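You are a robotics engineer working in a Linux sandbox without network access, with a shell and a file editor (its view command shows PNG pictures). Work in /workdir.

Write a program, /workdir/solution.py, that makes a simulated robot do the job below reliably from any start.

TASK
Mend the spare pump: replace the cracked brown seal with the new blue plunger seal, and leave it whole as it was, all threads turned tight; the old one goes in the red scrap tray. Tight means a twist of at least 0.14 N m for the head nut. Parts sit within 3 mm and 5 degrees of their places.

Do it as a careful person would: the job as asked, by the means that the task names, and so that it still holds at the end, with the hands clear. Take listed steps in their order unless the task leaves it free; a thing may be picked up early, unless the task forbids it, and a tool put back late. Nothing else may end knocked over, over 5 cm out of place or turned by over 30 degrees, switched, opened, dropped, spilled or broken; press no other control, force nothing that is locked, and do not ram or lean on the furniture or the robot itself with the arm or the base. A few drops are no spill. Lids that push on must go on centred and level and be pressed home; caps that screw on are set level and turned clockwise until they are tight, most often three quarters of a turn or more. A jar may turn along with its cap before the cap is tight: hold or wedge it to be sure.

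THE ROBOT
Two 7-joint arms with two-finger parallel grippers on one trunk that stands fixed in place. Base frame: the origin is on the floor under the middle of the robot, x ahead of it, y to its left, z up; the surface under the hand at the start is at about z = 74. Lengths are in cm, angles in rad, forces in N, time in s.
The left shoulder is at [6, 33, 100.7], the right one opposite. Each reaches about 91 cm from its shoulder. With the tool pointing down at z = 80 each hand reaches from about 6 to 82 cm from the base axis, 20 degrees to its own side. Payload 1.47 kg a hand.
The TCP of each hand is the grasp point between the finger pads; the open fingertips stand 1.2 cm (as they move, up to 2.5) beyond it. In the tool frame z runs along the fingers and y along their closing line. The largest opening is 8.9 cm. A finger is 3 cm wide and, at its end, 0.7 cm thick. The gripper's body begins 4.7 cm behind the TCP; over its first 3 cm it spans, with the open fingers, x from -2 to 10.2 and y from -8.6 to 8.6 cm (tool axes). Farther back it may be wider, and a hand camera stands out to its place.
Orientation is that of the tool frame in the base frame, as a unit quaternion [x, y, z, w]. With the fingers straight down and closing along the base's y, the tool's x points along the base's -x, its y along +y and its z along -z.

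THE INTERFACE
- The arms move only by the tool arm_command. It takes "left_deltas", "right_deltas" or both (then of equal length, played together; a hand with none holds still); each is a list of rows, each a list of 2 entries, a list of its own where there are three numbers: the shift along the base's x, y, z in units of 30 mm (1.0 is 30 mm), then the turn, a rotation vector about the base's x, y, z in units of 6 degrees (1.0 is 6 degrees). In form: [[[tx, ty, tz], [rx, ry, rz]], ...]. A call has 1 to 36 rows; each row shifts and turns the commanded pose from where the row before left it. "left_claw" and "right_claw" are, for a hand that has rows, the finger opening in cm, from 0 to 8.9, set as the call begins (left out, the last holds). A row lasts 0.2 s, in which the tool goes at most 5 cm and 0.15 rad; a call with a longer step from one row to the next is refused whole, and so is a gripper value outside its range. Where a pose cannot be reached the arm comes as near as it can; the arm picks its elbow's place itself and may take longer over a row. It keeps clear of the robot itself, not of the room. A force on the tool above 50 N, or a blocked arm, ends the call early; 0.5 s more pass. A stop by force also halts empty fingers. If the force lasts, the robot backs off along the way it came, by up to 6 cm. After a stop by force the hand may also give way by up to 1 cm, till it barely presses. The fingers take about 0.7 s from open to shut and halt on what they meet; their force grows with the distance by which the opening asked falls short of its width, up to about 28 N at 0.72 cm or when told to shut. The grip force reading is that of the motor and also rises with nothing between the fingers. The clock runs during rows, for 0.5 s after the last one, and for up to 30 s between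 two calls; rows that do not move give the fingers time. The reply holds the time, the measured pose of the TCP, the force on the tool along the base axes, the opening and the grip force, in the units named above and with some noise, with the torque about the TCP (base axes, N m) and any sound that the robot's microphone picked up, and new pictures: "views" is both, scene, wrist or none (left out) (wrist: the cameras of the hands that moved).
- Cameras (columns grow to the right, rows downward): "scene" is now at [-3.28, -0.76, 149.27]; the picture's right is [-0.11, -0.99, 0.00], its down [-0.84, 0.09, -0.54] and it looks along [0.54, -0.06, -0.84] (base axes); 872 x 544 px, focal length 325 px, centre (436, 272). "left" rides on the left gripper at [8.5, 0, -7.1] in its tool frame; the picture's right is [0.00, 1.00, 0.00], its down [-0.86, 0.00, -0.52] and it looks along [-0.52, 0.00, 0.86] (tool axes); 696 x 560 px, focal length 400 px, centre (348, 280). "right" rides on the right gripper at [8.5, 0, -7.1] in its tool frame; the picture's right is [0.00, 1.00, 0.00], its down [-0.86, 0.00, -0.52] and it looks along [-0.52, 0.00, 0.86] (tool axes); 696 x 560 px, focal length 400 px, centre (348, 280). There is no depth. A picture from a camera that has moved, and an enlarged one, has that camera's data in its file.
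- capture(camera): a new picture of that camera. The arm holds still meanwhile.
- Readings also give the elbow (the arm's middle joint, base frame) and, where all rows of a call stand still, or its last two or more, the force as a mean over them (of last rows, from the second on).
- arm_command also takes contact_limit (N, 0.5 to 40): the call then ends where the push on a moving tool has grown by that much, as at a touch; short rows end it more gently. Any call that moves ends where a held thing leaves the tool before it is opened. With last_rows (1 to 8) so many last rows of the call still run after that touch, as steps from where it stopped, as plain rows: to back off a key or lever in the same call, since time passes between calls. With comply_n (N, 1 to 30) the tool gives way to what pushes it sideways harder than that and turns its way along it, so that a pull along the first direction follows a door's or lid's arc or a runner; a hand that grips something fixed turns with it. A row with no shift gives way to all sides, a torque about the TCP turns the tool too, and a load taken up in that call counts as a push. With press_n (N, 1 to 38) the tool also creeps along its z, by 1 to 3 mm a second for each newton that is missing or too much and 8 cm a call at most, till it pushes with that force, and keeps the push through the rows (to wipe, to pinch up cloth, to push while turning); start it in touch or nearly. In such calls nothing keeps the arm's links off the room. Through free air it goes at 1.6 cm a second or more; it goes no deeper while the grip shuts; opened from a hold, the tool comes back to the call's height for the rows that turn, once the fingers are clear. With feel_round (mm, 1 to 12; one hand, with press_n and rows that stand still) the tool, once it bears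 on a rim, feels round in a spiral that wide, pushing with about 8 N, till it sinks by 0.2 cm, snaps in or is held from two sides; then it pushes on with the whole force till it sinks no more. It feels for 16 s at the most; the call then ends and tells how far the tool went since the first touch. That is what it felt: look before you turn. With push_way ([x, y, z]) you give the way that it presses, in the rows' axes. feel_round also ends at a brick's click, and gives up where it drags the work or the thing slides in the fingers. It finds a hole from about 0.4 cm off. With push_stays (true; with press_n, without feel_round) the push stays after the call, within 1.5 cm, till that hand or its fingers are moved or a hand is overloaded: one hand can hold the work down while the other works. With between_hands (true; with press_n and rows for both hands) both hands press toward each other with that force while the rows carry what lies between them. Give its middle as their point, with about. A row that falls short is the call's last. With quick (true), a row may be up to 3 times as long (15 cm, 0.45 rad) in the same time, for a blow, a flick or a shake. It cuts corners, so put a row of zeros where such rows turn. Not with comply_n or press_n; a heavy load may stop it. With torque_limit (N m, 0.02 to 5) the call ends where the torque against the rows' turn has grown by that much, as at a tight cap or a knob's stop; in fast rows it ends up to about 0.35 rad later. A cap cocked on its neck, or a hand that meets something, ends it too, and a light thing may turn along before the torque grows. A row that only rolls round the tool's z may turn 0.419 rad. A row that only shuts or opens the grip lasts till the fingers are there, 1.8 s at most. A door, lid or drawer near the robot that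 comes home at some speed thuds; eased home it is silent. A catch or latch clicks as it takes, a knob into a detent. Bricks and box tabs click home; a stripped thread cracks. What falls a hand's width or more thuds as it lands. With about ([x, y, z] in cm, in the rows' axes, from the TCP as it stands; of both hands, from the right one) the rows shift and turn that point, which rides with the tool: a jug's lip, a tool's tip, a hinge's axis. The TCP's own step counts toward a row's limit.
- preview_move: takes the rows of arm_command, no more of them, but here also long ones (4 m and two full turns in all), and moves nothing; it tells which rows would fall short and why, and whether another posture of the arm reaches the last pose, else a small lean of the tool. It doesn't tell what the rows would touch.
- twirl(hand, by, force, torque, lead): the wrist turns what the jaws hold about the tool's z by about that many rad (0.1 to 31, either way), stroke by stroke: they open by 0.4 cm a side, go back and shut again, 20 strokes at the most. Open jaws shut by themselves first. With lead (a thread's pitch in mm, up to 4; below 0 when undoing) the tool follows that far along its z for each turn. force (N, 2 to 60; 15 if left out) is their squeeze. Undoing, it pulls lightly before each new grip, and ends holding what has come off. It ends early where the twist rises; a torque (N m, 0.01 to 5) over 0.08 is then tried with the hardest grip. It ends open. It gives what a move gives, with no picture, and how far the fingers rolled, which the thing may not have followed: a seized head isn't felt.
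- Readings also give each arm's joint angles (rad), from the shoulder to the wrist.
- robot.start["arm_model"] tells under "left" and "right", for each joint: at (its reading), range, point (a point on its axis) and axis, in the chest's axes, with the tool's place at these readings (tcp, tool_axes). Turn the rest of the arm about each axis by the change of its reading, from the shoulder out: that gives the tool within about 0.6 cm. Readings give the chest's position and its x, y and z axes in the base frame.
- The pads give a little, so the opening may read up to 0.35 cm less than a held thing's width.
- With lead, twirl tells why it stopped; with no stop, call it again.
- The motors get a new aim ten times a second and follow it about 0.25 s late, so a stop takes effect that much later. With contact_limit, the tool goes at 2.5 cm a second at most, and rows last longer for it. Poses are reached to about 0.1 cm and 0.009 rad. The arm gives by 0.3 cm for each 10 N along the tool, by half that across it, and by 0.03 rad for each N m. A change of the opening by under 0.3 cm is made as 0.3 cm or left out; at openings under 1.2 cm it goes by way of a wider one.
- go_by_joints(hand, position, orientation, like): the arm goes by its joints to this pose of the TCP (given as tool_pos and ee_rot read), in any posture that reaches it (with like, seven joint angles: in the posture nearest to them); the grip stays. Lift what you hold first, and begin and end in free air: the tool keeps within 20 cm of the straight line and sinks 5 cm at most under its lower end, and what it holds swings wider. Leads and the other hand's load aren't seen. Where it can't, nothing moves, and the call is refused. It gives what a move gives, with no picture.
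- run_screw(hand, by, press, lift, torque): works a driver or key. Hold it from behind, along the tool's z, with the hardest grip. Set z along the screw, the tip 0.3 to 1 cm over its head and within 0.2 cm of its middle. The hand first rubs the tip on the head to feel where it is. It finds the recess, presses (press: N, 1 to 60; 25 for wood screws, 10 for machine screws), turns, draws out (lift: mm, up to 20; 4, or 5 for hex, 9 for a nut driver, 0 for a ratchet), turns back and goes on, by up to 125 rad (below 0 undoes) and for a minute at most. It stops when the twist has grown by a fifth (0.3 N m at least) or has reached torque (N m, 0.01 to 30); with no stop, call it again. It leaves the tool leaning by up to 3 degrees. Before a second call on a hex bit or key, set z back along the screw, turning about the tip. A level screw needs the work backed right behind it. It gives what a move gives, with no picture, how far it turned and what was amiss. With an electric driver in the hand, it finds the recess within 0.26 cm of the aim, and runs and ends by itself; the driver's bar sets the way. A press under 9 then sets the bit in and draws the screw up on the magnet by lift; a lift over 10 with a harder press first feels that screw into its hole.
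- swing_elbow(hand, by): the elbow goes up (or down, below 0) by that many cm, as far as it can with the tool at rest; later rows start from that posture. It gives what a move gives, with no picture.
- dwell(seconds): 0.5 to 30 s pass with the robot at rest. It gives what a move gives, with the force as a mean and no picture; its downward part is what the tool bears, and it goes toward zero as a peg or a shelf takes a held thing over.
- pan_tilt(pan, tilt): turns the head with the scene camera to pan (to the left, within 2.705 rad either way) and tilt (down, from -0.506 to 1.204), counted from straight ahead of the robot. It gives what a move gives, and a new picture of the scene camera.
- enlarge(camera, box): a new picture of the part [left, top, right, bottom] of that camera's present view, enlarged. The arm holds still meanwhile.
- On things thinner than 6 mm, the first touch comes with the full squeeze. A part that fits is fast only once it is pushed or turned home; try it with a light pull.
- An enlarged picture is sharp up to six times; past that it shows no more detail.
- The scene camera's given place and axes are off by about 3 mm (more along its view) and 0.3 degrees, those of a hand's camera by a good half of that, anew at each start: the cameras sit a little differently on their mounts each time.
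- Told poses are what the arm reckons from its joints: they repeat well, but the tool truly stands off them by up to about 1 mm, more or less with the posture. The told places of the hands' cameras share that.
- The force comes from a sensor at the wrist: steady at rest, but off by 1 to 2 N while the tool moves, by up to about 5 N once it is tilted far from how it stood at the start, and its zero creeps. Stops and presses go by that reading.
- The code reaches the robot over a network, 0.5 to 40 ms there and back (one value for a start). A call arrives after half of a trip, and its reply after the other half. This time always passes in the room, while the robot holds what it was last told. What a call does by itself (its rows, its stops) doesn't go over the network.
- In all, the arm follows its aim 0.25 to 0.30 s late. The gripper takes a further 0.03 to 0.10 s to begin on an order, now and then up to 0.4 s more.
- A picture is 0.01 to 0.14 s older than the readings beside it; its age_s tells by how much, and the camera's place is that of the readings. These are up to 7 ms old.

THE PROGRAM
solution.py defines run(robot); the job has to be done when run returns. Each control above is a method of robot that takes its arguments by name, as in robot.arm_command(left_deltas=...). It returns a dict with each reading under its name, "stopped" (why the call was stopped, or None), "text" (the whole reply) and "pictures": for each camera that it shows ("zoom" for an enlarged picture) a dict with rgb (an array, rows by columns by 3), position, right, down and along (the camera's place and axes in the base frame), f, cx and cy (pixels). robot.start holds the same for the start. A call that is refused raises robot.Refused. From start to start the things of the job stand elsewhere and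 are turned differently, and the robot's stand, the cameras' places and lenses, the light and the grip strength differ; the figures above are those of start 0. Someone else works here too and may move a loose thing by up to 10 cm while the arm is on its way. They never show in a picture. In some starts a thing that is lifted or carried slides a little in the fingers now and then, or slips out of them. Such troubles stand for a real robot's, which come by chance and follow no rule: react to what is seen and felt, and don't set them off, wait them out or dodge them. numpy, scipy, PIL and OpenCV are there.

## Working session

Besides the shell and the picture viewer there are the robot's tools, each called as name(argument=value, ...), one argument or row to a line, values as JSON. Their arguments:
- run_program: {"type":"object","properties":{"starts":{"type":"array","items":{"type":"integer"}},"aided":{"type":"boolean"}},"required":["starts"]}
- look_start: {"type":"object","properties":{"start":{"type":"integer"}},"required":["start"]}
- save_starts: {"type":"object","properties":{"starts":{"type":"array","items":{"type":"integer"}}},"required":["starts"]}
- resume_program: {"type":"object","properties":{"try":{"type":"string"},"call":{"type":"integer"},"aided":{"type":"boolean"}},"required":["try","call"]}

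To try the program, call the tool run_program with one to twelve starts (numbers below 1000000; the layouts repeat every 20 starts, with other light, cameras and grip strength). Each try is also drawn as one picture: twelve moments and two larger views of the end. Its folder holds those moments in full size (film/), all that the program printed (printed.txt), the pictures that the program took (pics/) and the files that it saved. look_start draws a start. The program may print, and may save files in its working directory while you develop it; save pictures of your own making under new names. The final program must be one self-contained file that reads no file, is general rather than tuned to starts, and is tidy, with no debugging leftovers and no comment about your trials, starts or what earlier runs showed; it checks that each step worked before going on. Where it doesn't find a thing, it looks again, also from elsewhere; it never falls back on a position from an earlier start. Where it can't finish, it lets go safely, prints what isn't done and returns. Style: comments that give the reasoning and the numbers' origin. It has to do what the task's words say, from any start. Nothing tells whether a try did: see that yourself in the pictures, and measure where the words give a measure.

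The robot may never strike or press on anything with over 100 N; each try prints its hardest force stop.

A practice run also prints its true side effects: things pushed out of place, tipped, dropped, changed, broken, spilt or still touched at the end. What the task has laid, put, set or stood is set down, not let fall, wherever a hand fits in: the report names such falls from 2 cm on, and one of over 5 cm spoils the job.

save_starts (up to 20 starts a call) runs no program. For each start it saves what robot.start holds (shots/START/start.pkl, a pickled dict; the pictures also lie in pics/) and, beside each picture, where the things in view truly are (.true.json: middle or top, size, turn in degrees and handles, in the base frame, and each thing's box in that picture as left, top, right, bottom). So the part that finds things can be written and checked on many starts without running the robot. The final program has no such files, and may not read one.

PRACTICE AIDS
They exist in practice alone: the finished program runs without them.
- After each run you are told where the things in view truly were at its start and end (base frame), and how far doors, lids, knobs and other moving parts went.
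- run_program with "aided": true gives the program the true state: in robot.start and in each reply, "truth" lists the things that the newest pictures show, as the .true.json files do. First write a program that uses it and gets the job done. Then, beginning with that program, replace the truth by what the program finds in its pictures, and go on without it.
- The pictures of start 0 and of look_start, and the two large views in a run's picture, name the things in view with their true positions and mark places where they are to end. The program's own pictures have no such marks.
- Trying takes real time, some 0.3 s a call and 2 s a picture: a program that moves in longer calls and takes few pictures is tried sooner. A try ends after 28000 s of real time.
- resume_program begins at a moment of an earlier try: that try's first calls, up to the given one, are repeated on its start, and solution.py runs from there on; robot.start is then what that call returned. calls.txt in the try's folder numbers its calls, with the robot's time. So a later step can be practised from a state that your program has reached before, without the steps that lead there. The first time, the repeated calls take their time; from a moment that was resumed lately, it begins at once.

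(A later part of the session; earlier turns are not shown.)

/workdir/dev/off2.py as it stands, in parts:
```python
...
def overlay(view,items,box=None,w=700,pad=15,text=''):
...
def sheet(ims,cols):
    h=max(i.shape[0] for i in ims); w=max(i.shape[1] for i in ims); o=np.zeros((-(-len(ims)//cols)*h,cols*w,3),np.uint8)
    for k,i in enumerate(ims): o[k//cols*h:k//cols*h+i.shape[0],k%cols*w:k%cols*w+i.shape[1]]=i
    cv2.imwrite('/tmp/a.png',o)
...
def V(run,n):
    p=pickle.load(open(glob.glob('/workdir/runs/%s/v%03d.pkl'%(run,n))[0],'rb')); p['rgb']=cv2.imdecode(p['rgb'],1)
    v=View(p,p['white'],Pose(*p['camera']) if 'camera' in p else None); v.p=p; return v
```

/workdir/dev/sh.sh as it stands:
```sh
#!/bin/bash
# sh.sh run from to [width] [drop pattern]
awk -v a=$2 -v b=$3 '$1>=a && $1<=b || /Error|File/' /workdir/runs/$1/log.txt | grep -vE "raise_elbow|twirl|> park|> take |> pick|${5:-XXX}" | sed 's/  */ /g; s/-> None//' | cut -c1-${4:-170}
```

resume_program(
  try="032_start11",
  call=67,
  aided=true,
)

```text
start 11: the program ran to its end; ended at 1333 s after 675 calls; force stops 0; side effects: none; picture: runs/044_start11/film.png
truly, at the start (base frame, cm): blue plunger seal middle [62.5, -13.5, 74.5], turned -10.0 degrees; seal case middle [46.5, 5.0, 83.4], turned -90.0 degrees; brass pump head middle [46.5, 5.0, 86.2], turned -90.0 degrees; head nut middle [46.5, 10.6, 87.8], turned -90.0 degrees; head nut middle [46.5, -0.6, 87.8], turned -90.0 degrees; red scrap tray top [31.0, -31.0, 74.4], turned -90.0 degrees; tee socket wrench middle [47.0, -28.0, 79.5], turned -90.0 degrees; red scrap tray middle [31.0, -31.0, 75.3], turned -90.0 degrees
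truly, at the end (base frame, cm): blue plunger seal middle [46.5, 7.1, 82.3], turned -90.0 degrees; blue plunger seal middle [46.5, 2.9, 82.3], turned 48.0 degrees; check valve middle [49.9, 20.1, 74.8], turned 53.0 degrees; check valve middle [52.3, 19.7, 74.8], turned 168.0 degrees; seal case middle [49.2, 17.3, 76.3], turned -11.0 degrees; brass pump head middle [50.4, 22.4, 75.6], turned -12.0 degrees; head nut middle [37.6, 19.9, 74.8], turned -82.0 degrees; head nut middle [31.5, -1.1, 74.8], turned -93.0 degrees; cracked brown seal middle [31.1, -31.0, 74.9], turned -89.0 degrees; red scrap tray top [31.0, -31.0, 74.4], turned -90.0 degrees; red scrap tray middle [31.0, -31.0, 75.3], turned -90.0 degrees; tee socket wrench middle [47.0, -28.0, 79.5], turned -90.0 degrees
Stopped, as the head with the seal case could not be taken. Not done: putting the head back.
```

```bash
cd /workdir; dev/sh.sh 044_start11 0 2000 150 " \. |best_grip" | head -30
```

```text
 0 == step 4 call 67
 0 > remove_stack
 417 stack_on_pump -> P[46.5 4.97 81.74] y-90.1 t0.3 m0.89 
 425 shut_on L case [46.49 4.97 84.34] 4.20  hold P[-0.03 -0. 3.18] y0.0 t0.2 m0.89 open 4.20 ERR [-0.04 -0.03 -0.06] yaw -0 tilt 0
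 429 > set_down L [46.5 22.94 74. ] [149.98 -0.22 0. ]
 432 @@ DROP case pump-local [-12.41 -0.06 11.93]
 435 !! set_down Dropped('the head with the seal case was let go')
 435 > regroup the head with the seal case was let go
 435 > remove_stack
 439 stack_on_pump  
 439 > hunt case
 444 see v4 case 60 -> False P[46.44 17.36 74. ] y-49.0 t0.0 m0.00 ERR [-2.76 0.06 -0.7 ] yaw -38 tilt 157
 453 see v6 case 60 -> False P[46.44 17.36 74. ] y-49.0 t0.0 m0.00 ERR [-2.76 0.06 -0.7 ] yaw -38 tilt 157
 453 see v5 case 60 -> True P[48.95 21.22 74. ] y-12.0 t0.0 m0.57 ERR [-0.25 3.92 -0.7 ] yaw -1 tilt 157
 453 == step 5 call 97
 453 > find_old_seal
 464 seal_on v7 brown 2.10 -> P[46.46 2.87 81.8 ] y-84.1 t0.0 m0.54 
 464 == step 6 call 103
 464 > scrap_old_seal
 469 seal_on v8 brown 2.10 -> P[46.45 2.86 81.8 ] y-89.3 t0.0 m0.58 
 475 shut_on L brown [46.45 2.86 82.35] 2.15  hold P[ 0.06 -0. 2.74] y-30.6 t0.2 m0.58 open 2.12 ERR [-0.04 -0.04 -0.05] yaw -0 tilt 0
 484 see v9 tray 25 -> True P[ 30.97 -31. 74.01] y89.9 t0.0 m0.77 ERR [-0.03 -0. 0.01] yaw -0 tilt 0
 484 > set_down L [ 30.97 -31. 74.41] [60.06 0. 0.04]
 494 see v10 tray -> True P[ 30.98 -31.03 74.02] y89.9 t0.0 m0.90 ERR [-0.02 -0.03 0.02] yaw -0 tilt 0
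 494 see v10 brown 9 -> True P[ 31.03 -31.01 74.42] y-5.4 t0.0 m0.88 ERR [-0.07 -0.01 0.07] yaw -0 tilt 0
 494 == step 7 call 131
 494 > fit_new_seal
 510 see v11 blue -> True P[ 62.58 -13.43 74. ] y0.9 t0.0 m0.93 ERR [0.08 0.07 0.05] yaw 0 tilt 0
 516 shut_on R blue [ 62.58 -13.43 74.55] 2.15  hold P[0.07 0. 2.7 ] y74.7 t0.1 m0.93 open 1.99 ERR [ 0.05 0.08 -0.05] yaw 0 tilt 0
 518 > slip_over_plunger R P[46.5 2.84 81.8 ] y-90.0 t0.0 m0.00
```

```bash
cd /workdir; cat > /tmp/t.py <<'E'
exec(open('/workdir/dev/off2.py').read())
sheet([overlay(V('044_start11',n),[],box=0,w=560,text=str(n)) for n in (4,5)],2)
E
python3 /tmp/t.py
```

```text
(no output)
```

View /tmp/a.png

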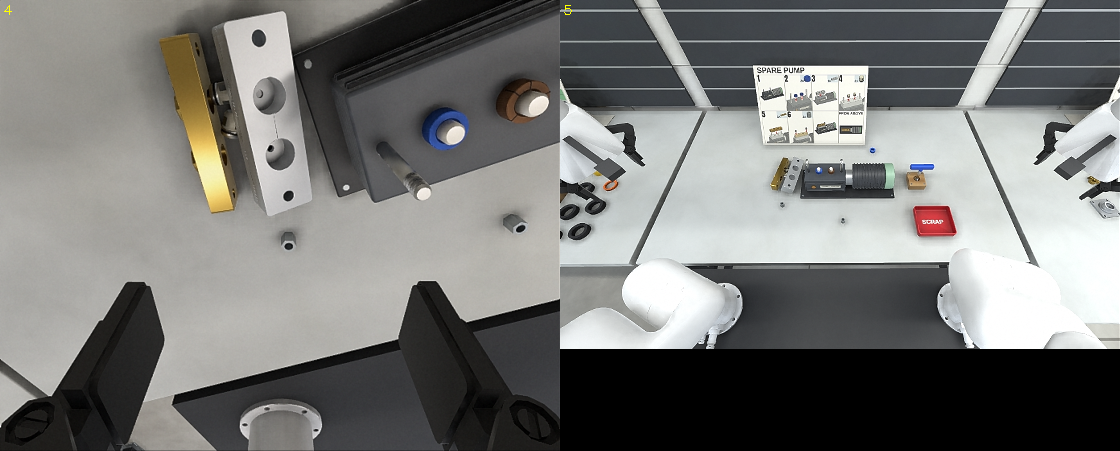

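```bash
cd /workdir && cat dev/mk.sh && dev/mk.sh final; python3 dev/unused.py; wc -l solution.py; python3 -m py_compile solution.py && echo ok; grep -n -i -E "trial|debug|truth|resume|harness|start [0-9]|earlier run|open\(|\.save|imwrite|pickle|TODO|log\.txt" solution.py
```

```text
#!/bin/bash
# mk.sh [final|extra.py]
cd /workdir; cat src/p*.py > solution.py
if [ "$1" != final ]; then cat dev/wrap.py >> solution.py; [ -n "$1" ] && cat "$1" >> solution.py; fi
python3 -m py_compile solution.py && (python3 -m pyflakes solution.py 2>/dev/null; wc -l solution.py)
1746 solution.py
unused arg is_blue g
unused arg is_red b
unused arg is_brass r
unused arg is_steel g
unused arg doubt view
unused arg doubt pose
long []
blank3 []
1746 solution.py
ok
```

```bash
cd /workdir; ls; ls dev src
```

```text
__pycache__
dev
pics
runs
shots
solution.py
src
start0
dev:
aid1.py
cal1.py
core.py
dims.py
drop.py
e1.py
e10.py
e11.py
e12.py
e13.py
e14.py
e15.py
e16.py
e2.py
e3.py
e4.py
e5.py
e6.py
e7.py
e8.py
e9.py
ed.py
lg.sh
lib0.py
mk.sh
mont.py
nutset.py
off.py
off2.py
pecks.py
sc.py
sh.sh
shapes.py
sm.py
sum.sh
unused.py
vis.py
wd.sh
wm.py
wrap.py

src:
p1_geometry.py
p2_vision.py
p3_things.py
p4_hand.py
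p5_bench.py
p6_job.py
```

```bash
cd /workdir && sed -n 1,480p solution.py
```

```text
"""Mend the spare pump: swap the cracked brown plunger seal for the new blue one.

The fingers spin the two head nuts off, lift head and seal case away in one piece, change the
seal, and put all back; the tee wrench then pulls the nuts tight. Things are found by fitting
models of their outlines to the pictures, and each is looked at again just before it is taken
and, in the fingers, just before it is fitted. Lengths are in cm, angles in degrees, forces in N.
"""
import collections
import contextlib
import itertools
import math

import cv2
import numpy as np
from numpy.linalg import norm
from scipy.spatial import ConvexHull
from scipy.spatial.transform import Rotation

TABLE = 74.0
ORIGIN, UP = np.zeros(3), np.array([0.0, 0.0, 1.0])


class Trouble(Exception):
    """A step went wrong."""


class Dropped(Trouble):
    """The held thing has left the fingers."""


class Stuck(Trouble):
    """An arm cannot make a move from the posture that it is in."""


# ---------------------------------------------------------------------------------- geometry

def wrap(angle, period=360.0):
    return (angle + period / 2) % period - period / 2


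def heading(way):
    return math.degrees(math.atan2(way[1], way[0]))


def turn(yaw=0.0, pitch=0.0, roll=0.0):
    return Rotation.from_euler('ZYX', [yaw, pitch, roll], degrees=True).as_matrix()


def attitude(angles):
    """Tool axes for (yaw, lean, roll).

    All zero is fingers down with the camera toward the robot. The lean is about the closing line;
    a positive one brings the camera under the hand.
    """
    return turn(angles[0], -angles[1], angles[2]) * [-1, 1, -1]


def angles_of(R, near):
    """The reverse of `attitude`, with the yaw within half a turn of `near`."""
    yaw, pitch, roll = Rotation.from_matrix(R * [-1, 1, -1]).as_euler('ZYX', degrees=True)
    return np.array([near + wrap(yaw - near), -pitch, roll])


class Pose:
    """A place and axes. `match` tells how well it fitted, if it comes from a picture."""

    def __init__(self, at, R=np.eye(3), match=0.0):
        self.at, self.R, self.match = np.array(at, float), R, match

    @property
    def yaw(self):
        return heading(self.R[:, 0])

    @property
    def tilt(self):
        return math.degrees(math.acos(min(1.0, abs(self.R[2, 2]))))

    def place(self, points):
        return np.asarray(points, float) @ self.R.T + self.at

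    def local(self, points):
        return (np.asarray(points, float) - self.at) @ self.R

    def carrying(self, inner):
        """Where a pose given in this one's frame is."""
        return Pose(self.place(inner.at), self.R @ inner.R, inner.match)

    def pitched(self, angle, pivot):
        """Turned about its own y axis, through a point given in its own frame."""
        return self.carrying(Pose(pivot, turn(0, angle))).carrying(Pose(-pivot))

    def relative(self, outer):
        """A pose, given in this one's frame."""
        return Pose(self.local(outer.at), self.R.T @ outer.R, outer.match)


def ring(radius, z, at=(0, 0), sides=32):
    """Corners of a level regular polygon; a hexagon has its flats toward x."""
    a = np.radians(30 + np.arange(sides) * 360 / sides)
    return np.column_stack([at[0] + radius * np.cos(a), at[1] + radius * np.sin(a), np.full(sides, z)])


def oblong(length, width, corner, z, at=(0, 0)):
    """Outline of a level rectangle with rounded corners."""
    a = np.radians([quarter * 90 + k * 22.5 for quarter in range(4) for k in range(5)])
    signs = np.repeat([[1, 1], [-1, 1], [-1, -1], [1, -1]], 5, 0)
    flat = signs * [length / 2 - corner, width / 2 - corner] + corner * np.column_stack([np.cos(a), np.sin(a)])
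    return np.column_stack([flat + at, np.full(20, z)])


class Solid:
    """The convex hull of some outlines. It shows its silhouette, and those `rims` that face the eye."""

    def __init__(self, *outlines, rims=()):
        self.corners, self.rims = np.concatenate(outlines), rims
        self.faces = np.unique(ConvexHull(self.corners).equations.round(6), axis=0)

    def segments(self, eye):
        rays = self.corners - eye
        sight = rays.mean(0)
        flat = rays @ np.linalg.svd(sight[None])[2][1:].T / np.maximum(rays @ sight, 1e-3)[:, None]
        middle = self.corners[:, 2].mean()
        loops = [self.corners[ConvexHull(flat).vertices]]
        loops += [rim for rim in self.rims if (eye[2] - rim[0, 2]) * (rim[0, 2] - middle) > 0]
        return np.concatenate([np.stack([loop, np.roll(loop, -1, 0)], 1) for loop in loops])

    def blocks(self, points, eye):
        """Whether the sight line from each point to the eye passes through the solid."""
        outside = points @ self.faces[:, :3].T + self.faces[:, 3]
        rate = (eye - points) @ self.faces[:, :3].T
        cross = -outside / np.where(abs(rate) < 1e-9, 1e-9, rate)
        return np.where(rate > -1e-9, cross, 1).min(1) - np.where(rate > -1e-9, 0, cross).max(1).clip(0) > 1e-3


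def prism(outline, foot, top, holes=()):
    """An upright solid on an outline, with the outlines of the holes through it."""
    low, high = ([loop + [0, 0, z] for loop in (outline, *holes)] for z in (foot, top))
    return Solid(low[0], high[0], rims=low + high)


def edge_points(shape, eye, spacing):
    """Points on the edges of a shape (a list of solids) that the eye sees, and the edges' directions."""
    points, ways = [], []
    for part in shape:
        segments = part.segments(eye)
        span = segments[:, 1] - segments[:, 0]
        length = norm(span, axis=1)
        ends = np.cumsum(length)
        along = np.arange(spacing / 2, ends[-1], spacing)
        k = np.searchsorted(ends, along)
        way = span[k] / length[k, None]
        point = segments[k, 1] - way * (ends[k] - along)[:, None]
        seen = np.ones(len(point), bool)
        for other in shape:
            if other is not part:
                seen &= ~other.blocks(point, eye)
        points.append(point[seen])
        ways.append(way[seen])
    return np.concatenate(points), np.concatenate(ways)


# ------------------------------------------------------------------------------------ vision

class View:
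    """A picture with its camera's pose (axes right, down, along) and that camera's colour for grey."""

    def __init__(self, picture, white=1.0, camera=None):
        self.rgb, self.white = np.asarray(picture['rgb'], np.float32), white
        told = np.array([picture['right'], picture['down'], picture['along']], float).T
        self.camera = camera or Pose(picture['position'], told)
        # The told centre counts from the first pixel's corner, OpenCV from its middle.
        self.f, self.centre = picture['f'], np.array([picture['cx'], picture['cy']]) - 0.5
        self.smooth = cv2.GaussianBlur(self.rgb, (0, 0), 0.7)
        self.clear = np.ones(self.rgb.shape[:2], np.uint8)
        # Products of the colour slopes, relative to the brightness so that dark and light count alike.
        blurred = cv2.GaussianBlur(self.rgb, (0, 0), 1.2)
        level = norm(blurred, axis=2, keepdims=True) + 40
        gx, gy = (cv2.Sobel(blurred, cv2.CV_32F, k, 1 - k, scale=0.125) / level for k in (1, 0))
        self.slopes = np.dstack([(gx * gx).sum(2), (gx * gy).sum(2), (gy * gy).sum(2)])

    def project(self, points):
        local = self.camera.local(points)
        return self.centre + self.f * local[..., :2] / np.maximum(local[..., 2:], 0.1)

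    def on_level(self, pixel, z):
        ray = self.camera.R @ np.append((pixel - self.centre) / self.f, 1)
        return self.camera.at + ray * (z - self.camera.at[2]) / min(ray[2], -1e-3)

    def pixel_size(self, point):
        return max(self.camera.local(point)[2], 1.0) / self.f

    def shows(self, points):
        return sample(self.clear, self.project(points)) > 0

    def hide(self, corners):
        cv2.fillConvexPoly(self.clear, cv2.convexHull(self.project(corners).round().astype(np.int32)), 0)

    def shares(self, rgb):
        """Red, green and blue as shares of their sum, without the camera's cast."""
        rgb = rgb / self.white + 4  # the 4 keeps the grain in black parts from looking coloured
        return np.moveaxis(rgb / rgb.sum(-1, keepdims=True), -1, 0)

    def outline(self, shape, pose):
        """A shape's visible edge points, some 3 px apart: in space, in the picture, and their normals."""
        spacing = 2 * self.pixel_size(pose.at)
        points, ways = edge_points(shape, pose.local(self.camera.at), spacing)
        points, ways = pose.place(points), ways @ pose.R.T
        pixels = self.project(points)
        tangent = (self.project(points + 0.01 * spacing * ways) - pixels) * 100
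        length = norm(tangent, axis=1) + 1e-9
        # An edge that runs toward the camera counts only for as much as it shows.
        keep = (np.diff(np.cumsum(length) // 3, prepend=0) > 0) & self.shows(points)
        return points[keep], pixels[keep], (tangent[:, ::-1] * [1, -1] / length[:, None])[keep]


def sample(image, pixels):
    """The image at these places; zero outside it."""
    if pixels.size == 0:
        return np.zeros(pixels.shape[:-1] + image.shape[2:])
    grid = np.asarray(pixels, np.float32).reshape(-1, pixels.shape[-2], 2)
    return cv2.remap(image, grid, None, cv2.INTER_LINEAR).reshape(pixels.shape[:-1] + image.shape[2:])


def cast_of(picture):
    """The colour of the grey table, which fills most of the picture's middle."""
    rgb = np.asarray(picture['rgb'], float)
    rows, columns = rgb.shape[:2]
    middle = rgb[rows // 5:rows * 3 // 5, columns // 4:columns * 3 // 4].reshape(-1, 3)
    white = np.median(middle[middle.sum(1) >= np.median(middle.sum(1))], axis=0)
    return white / white.mean()


def scan(view, shape, poses, radius, axes=np.eye(3)):
    """The best of the poses, each tried at all shifts within `radius` along the first two `axes`.

    Its `match` is near 1 where the picture has edges all along the outline, near 0 by chance.
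    """
    best = Pose(poses[0].at, poses[0].R)
    for pose in poses:
        points, _, normals = view.outline(shape, pose)
        if len(points) < 12:
            continue
        keep = slice(None, None, 1 + len(points) // 150)
        points, (nx, ny) = points[keep], normals[keep].T
        pitch = 1.5 * np.median(view.camera.local(points)[:, 2]) / view.f
        line = np.arange(-int(radius / pitch), int(radius / pitch) + 1) * pitch
        shifts = np.stack(np.meshgrid(line, line), -1).reshape(-1, 2) @ axes.T[:2]
        xx, xy, yy = np.moveaxis(sample(view.slopes, view.project(points + shifts[:, None])), -1, 0)
        across = np.sqrt((xx * nx * nx + 2 * xy * nx * ny + yy * ny * ny).clip(0))
        along = np.sqrt((xx + yy - across ** 2).clip(0))
        score = ((across - along) / (across + along + 0.02)).mean(1)
        if score.max() > best.match:
            best = Pose(pose.at + shifts[score.argmax()], pose.R, score.max())
    return best


def nearest_edges(view, pixels, normals, reach):
    """For each point, how far along its normal the best edge lies (px), and its contrast (0: none)."""
    steps = np.arange(-reach - 1.5, reach + 1.6, 0.5)
    line = pixels[:, None] + steps[:, None] * normals[:, None]
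    tangent = normals[:, None, ::-1] * [1, -1]
    colours = sum(sample(view.smooth, line + k * tangent) for k in (-1, 0, 1)) / 3
    slope = norm(colours[:, 4:] - colours[:, :-4], axis=-1)
    contrast = (slope / (norm(colours[:, 4:] + colours[:, :-4], axis=-1) / 2 + 40))[:, 1:-1]
    before, peak, after = slope[:, :-2], slope[:, 1:-1], slope[:, 2:]
    offsets = steps[3:-3] + 0.25 * (before - after) / np.minimum(before - 2 * peak + after, -1e-6)
    merit = np.sqrt(contrast) * np.exp(-0.5 * (steps[3:-3] / (0.7 * reach)) ** 2)
    merit *= (peak >= before) & (peak > after) & (contrast > 0.035)
    best = np.arange(len(pixels)), merit.argmax(1)
    return offsets[best], contrast[best] * (merit[best] > 0)


def fit(view, shape, pose, play, axes=np.eye(3), pivot=None):
    """Slide a shape onto the edges near it, by robust least squares.

    `play` is how far it may plausibly shift along and turn about the three `axes`. The result's
    `match` is the share of its edge points that have an edge within a pixel.
    """
    pose, moved = Pose(pose.at, pose.R), np.zeros(6)
    scale = np.concatenate([play[:3], np.radians(play[3:])])
    for reach in (6, 4, 3, 2, 2, 1.5, 1.5):
        points, pixels, normals = view.outline(shape, pose)
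        if len(points) < 12:
            return Pose(pose.at, pose.R)
        centre = pose.at if pivot is None else pivot
        gaps, contrast = nearest_edges(view, pixels, normals, reach)
        motions = list(axes.T) + [np.cross(axis, points - centre) for axis in axes.T]
        rates = np.array([((view.project(points + 1e-4 * m) - pixels) * normals).sum(1) / 1e-4 for m in motions])
        rates, gaps, step = rates.T * scale, gaps * (contrast > 0), np.zeros(6)
        for _ in range(4):
            weight = 4 * np.minimum(1, contrast / 0.2) / (1 + ((gaps - rates @ step) / (0.25 * reach)) ** 2) ** 2
            step = np.linalg.solve((rates.T * weight) @ rates + np.eye(6), (rates.T * weight) @ gaps - moved)
        moved += step
        swing = Rotation.from_rotvec(axes @ (step * scale)[3:]).as_matrix()
        pose = Pose(centre + swing @ (pose.at - centre) + axes @ (step * scale)[:3], swing @ pose.R,
                    np.mean((contrast > 0) & (abs(gaps - rates @ step) < 1)))
    return pose


def patches(view, colour):
    """Middle and size (px) of each patch of a colour."""
    mask = (colour(*view.shares(view.smooth)) & (view.clear > 0)).astype(np.uint8)
    _, _, boxes, middles = cv2.connectedComponentsWithStats(cv2.morphologyEx(mask, cv2.MORPH_CLOSE, np.ones((3, 3))))
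    return [(middle, max(box[2:4])) for box, middle in zip(boxes[1:], middles[1:]) if box[4] > 5]


def specks(view, size):
    """Places where edges of all directions crowd within `size` px, as they do on a small part."""
    xx, xy, yy = np.moveaxis(cv2.GaussianBlur(view.slopes, (0, 0), size / 3), -1, 0)
    weaker = ((xx + yy) / 2 - np.hypot((xx - yy) / 2, xy)) * view.clear
    peaks = (weaker >= cv2.dilate(weaker, np.ones((int(size) | 1,) * 2))) & (weaker * size > 1e-3)
    return [(np.array([column, row], float), size) for row, column in np.argwhere(peaks)]


def clutter(view, outline, middle, radius):
    """The share of two circles round a part that has edges half as strong as those on its outline."""
    circles = np.vstack([ring(k * radius, 0, sides=72)[:, :2] for k in (1, 1.25)])
    around = view.project(middle) + circles / view.pixel_size(middle)
    own, others = (sample(view.slopes, pixels)[:, [0, 2]].sum(1) for pixels in (outline, around))
    return np.mean(others > np.median(own) / 4)


# -------------------------------------------------------------------------------- the things
# Sizes were measured in the hand cameras' pictures. Each model has its origin in the middle of
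# its foot and its length along x.

PLATE = 0.8          # top of the pump's base plate
DECK = 7.8           # top of the crankcase over the table; seals and seal case stand on it
PLUNGERS = (-2.1, 2.1)
PLUNGER_TOP = 1.9    # over the deck, as are the next two
HEAD_TOP = 5.2
STUD_TOP = 6.5
STUDS = (-5.6, 5.6)
THREAD = 0.75        # a nut rises this far from its seat before it is free
PITCH = 1.25         # mm
HANDLE = 9.43        # middle of the wrench's handle over the mouth of its socket
STAND_FLOOR, STAND_TOP = 0.35, 2.75
TRAY_FLOOR = 0.4


def is_blue(r, g, b):
    return (b > 0.43) & (r < 0.27)


def is_red(r, g, b):
    return (r > 0.5) & (g < 0.25)


def is_brown(r, g, b):
    return (r > 0.41) & (g > 0.25) & (b < 0.29)


def is_brass(r, g, b):
    return (b < 0.24) & (g > 0.34)


def is_steel(r, g, b):
    return np.maximum(abs(r - 1 / 3), abs(b - 1 / 3)) < 0.06


# A way to take a thing: a point of it, its width there, the hand's yaw and lean, how far off the
# pads' middle (toward the camera) the point comes, and how unwelcome that way is.
Grip = collections.namedtuple('Grip', 'point width yaw lean edge cost', defaults=(0, 0, 0))


def with_makeshifts(grips):
    """Add leaning and off-centre grips, which reach a part that has fallen next to a wall."""
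    return grips + [grip._replace(lean=lean, edge=edge, cost=grip.cost + 1.5 + abs(lean) / 50 + abs(edge) / 2)
                    for grip in grips for lean in (0, 8, -8, 16, -16, 25, -25) for edge in (0, 0.7, -0.7, 1.2, -1.2)]


class Thing:
    """Something on the bench, and where it was last seen.

    `size` is its length, width and height, `period` the turn after which it looks the same (0 if
    round). `skin` are points on it that have its `colour`. `columns` are the blocks that a hand
    has to keep off: x, y, length, width and top. On its `shelves` (heights) a fallen part can lie.
    """

    def __init__(self, name, shape, size, period, colour=None, skin=None, columns=None, shelves=()):
        self.name, self.shape, self.size, self.period = name, shape, np.array(size), period
        self.colour, self.skin, self.shelves = colour, skin, shelves
        self.squeeze, self.held_shape = 0.0, shape  # the opening to ask for to hold it, and its shape then
        self.give = 0.45  # how much under its width the opening may then read
        self.columns = columns or [(0, 0, *size)]
        self.small = max(size) < 3
        self.centre = UP * size[2] / 2
        self.corners = np.concatenate([part.corners for part in shape])
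        self.pose, self.lost = None, True  # while it is lost, its pose is a guess

    @property
    def middle(self):
        return self.pose.place(self.centre)

    @property
    def lying(self):
        return self.pose.tilt > 45

    def fallen_attitudes(self):
        return []

    def postures(self, foot):
        """The ways it can rest with its skin over a point. The steps move its ends by a few pixels."""
        attitudes = [turn(yaw) for yaw in np.arange(0, self.period or 1, min(15, 60 / self.size[0]))]
        if self.pose:  # at the start all things stand upright
            attitudes += self.fallen_attitudes()
        return [Pose(foot - np.append((R @ self.skin.mean(0))[:2], (self.corners @ R[2]).min()), R) for R in attitudes]

    def grips(self):
        """Across its width; high enough to keep the fingertips 7 mm off what it stands on."""
        return [Grip(self.pose.place(UP * 1.45), self.size[1], self.pose.yaw + about) for about in (0, 180)]

    def would_stand(self, pose):
        """Whether it ends upright if it is let go in that attitude."""
        return pose.R[2, 2] > math.cos(math.radians(4))

    def has_colour(self, view, pose):
        if self.colour is None:
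            return True
        skin = pose.place(self.skin)
        rgb = sample(view.smooth, view.project(skin[view.shows(skin)]))
        return len(rgb) > 0 and np.mean(self.colour(*view.shares(rgb))) > 0.5

    def doubt(self, view, pose):
        """What speaks against a fit, apart from its edges and colour; on the scale of its `match`."""
        return 0.0


class Ring(Thing):
    """A nut or a seal: small, and alike at both ends."""

    def fallen_attitudes(self):
        return [turn(yaw, 90) for yaw in range(0, 180, 15)]

    def grips(self):
        middle, (_, width, height) = self.middle, self.size
        if self.lying:
            # Best across its axis, by the corner of the fingers that is lowest when it is stood up.
            axis = heading(self.pose.R[:, 2])
            return with_makeshifts([Grip(middle, width, axis + about, edge=-0.7) for about in (0, 180)]
                                   + [Grip(middle, height, axis + about, cost=1.5) for about in (90, 270)])
        # The jaws turn a nut that they meet a little off its flats.
        turns = [(about, abs(wrap(about - 30, self.period or 15))) for about in range(0, 360, 15)]
        return with_makeshifts([Grip(middle, width, self.pose.yaw + about, cost=off / 10)
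                                for about, off in turns if off < 20])

    def would_stand(self, pose):
        return pose.tilt < 30


class Nut(Ring):
    def doubt(self, view, pose):
        """Many a grey corner has a nut's outline; but it doesn't stand alone, and has no dark bore."""
        doubt = clutter(view, view.outline(self.shape, pose)[1], pose.place(self.centre), 1.5)
        sight = pose.local(view.camera.at) - self.centre
        if abs(sight[2]) > 0.35 * norm(sight):
            end = self.size[2] * (sight[2] > 0)
            bore, face = (sample(view.smooth, view.project(pose.place(ring(r, end)))).mean() for r in (0.2, 0.56))
            doubt += 0.5 * (bore > 0.8 * face)
        return doubt


class Wrench(Thing):
    def fallen_attitudes(self):
        """Flat on the table, or with one end up on a rim."""
        return [turn(yaw, 0, 90 + slope) for slope in (0, -15, 15) for yaw in range(0, 360, 6)]

    def grips(self):
        """Of the fallen wrench. The first one lets the hand stand it up; the others just get it out."""
        place, shaft = self.pose.place, heading(-self.pose.R[:, 2])
        grips = [Grip(place(UP * 6), 1.0, shaft, lean=25, edge=0.7)]
        for about in (0, 180):
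            grips += [Grip(place(UP * z), width, shaft + about, cost=2) for z, width in ((5.3, 1.0), (1.1, 2.14))]
            grips += [Grip(place([x, 0, HANDLE]), 1.75, self.pose.yaw + about, cost=3) for x in (-2.8, 2.8)]
        return with_makeshifts(grips)


def new_nut():
    shape = [prism(ring(0.758, 0, sides=6), 0, 1.6, [ring(0.42, 0)])]
    return Nut('a head nut', shape, (1.31, 1.31, 1.6), 60, is_steel, ring(0.5, 1.2))
```

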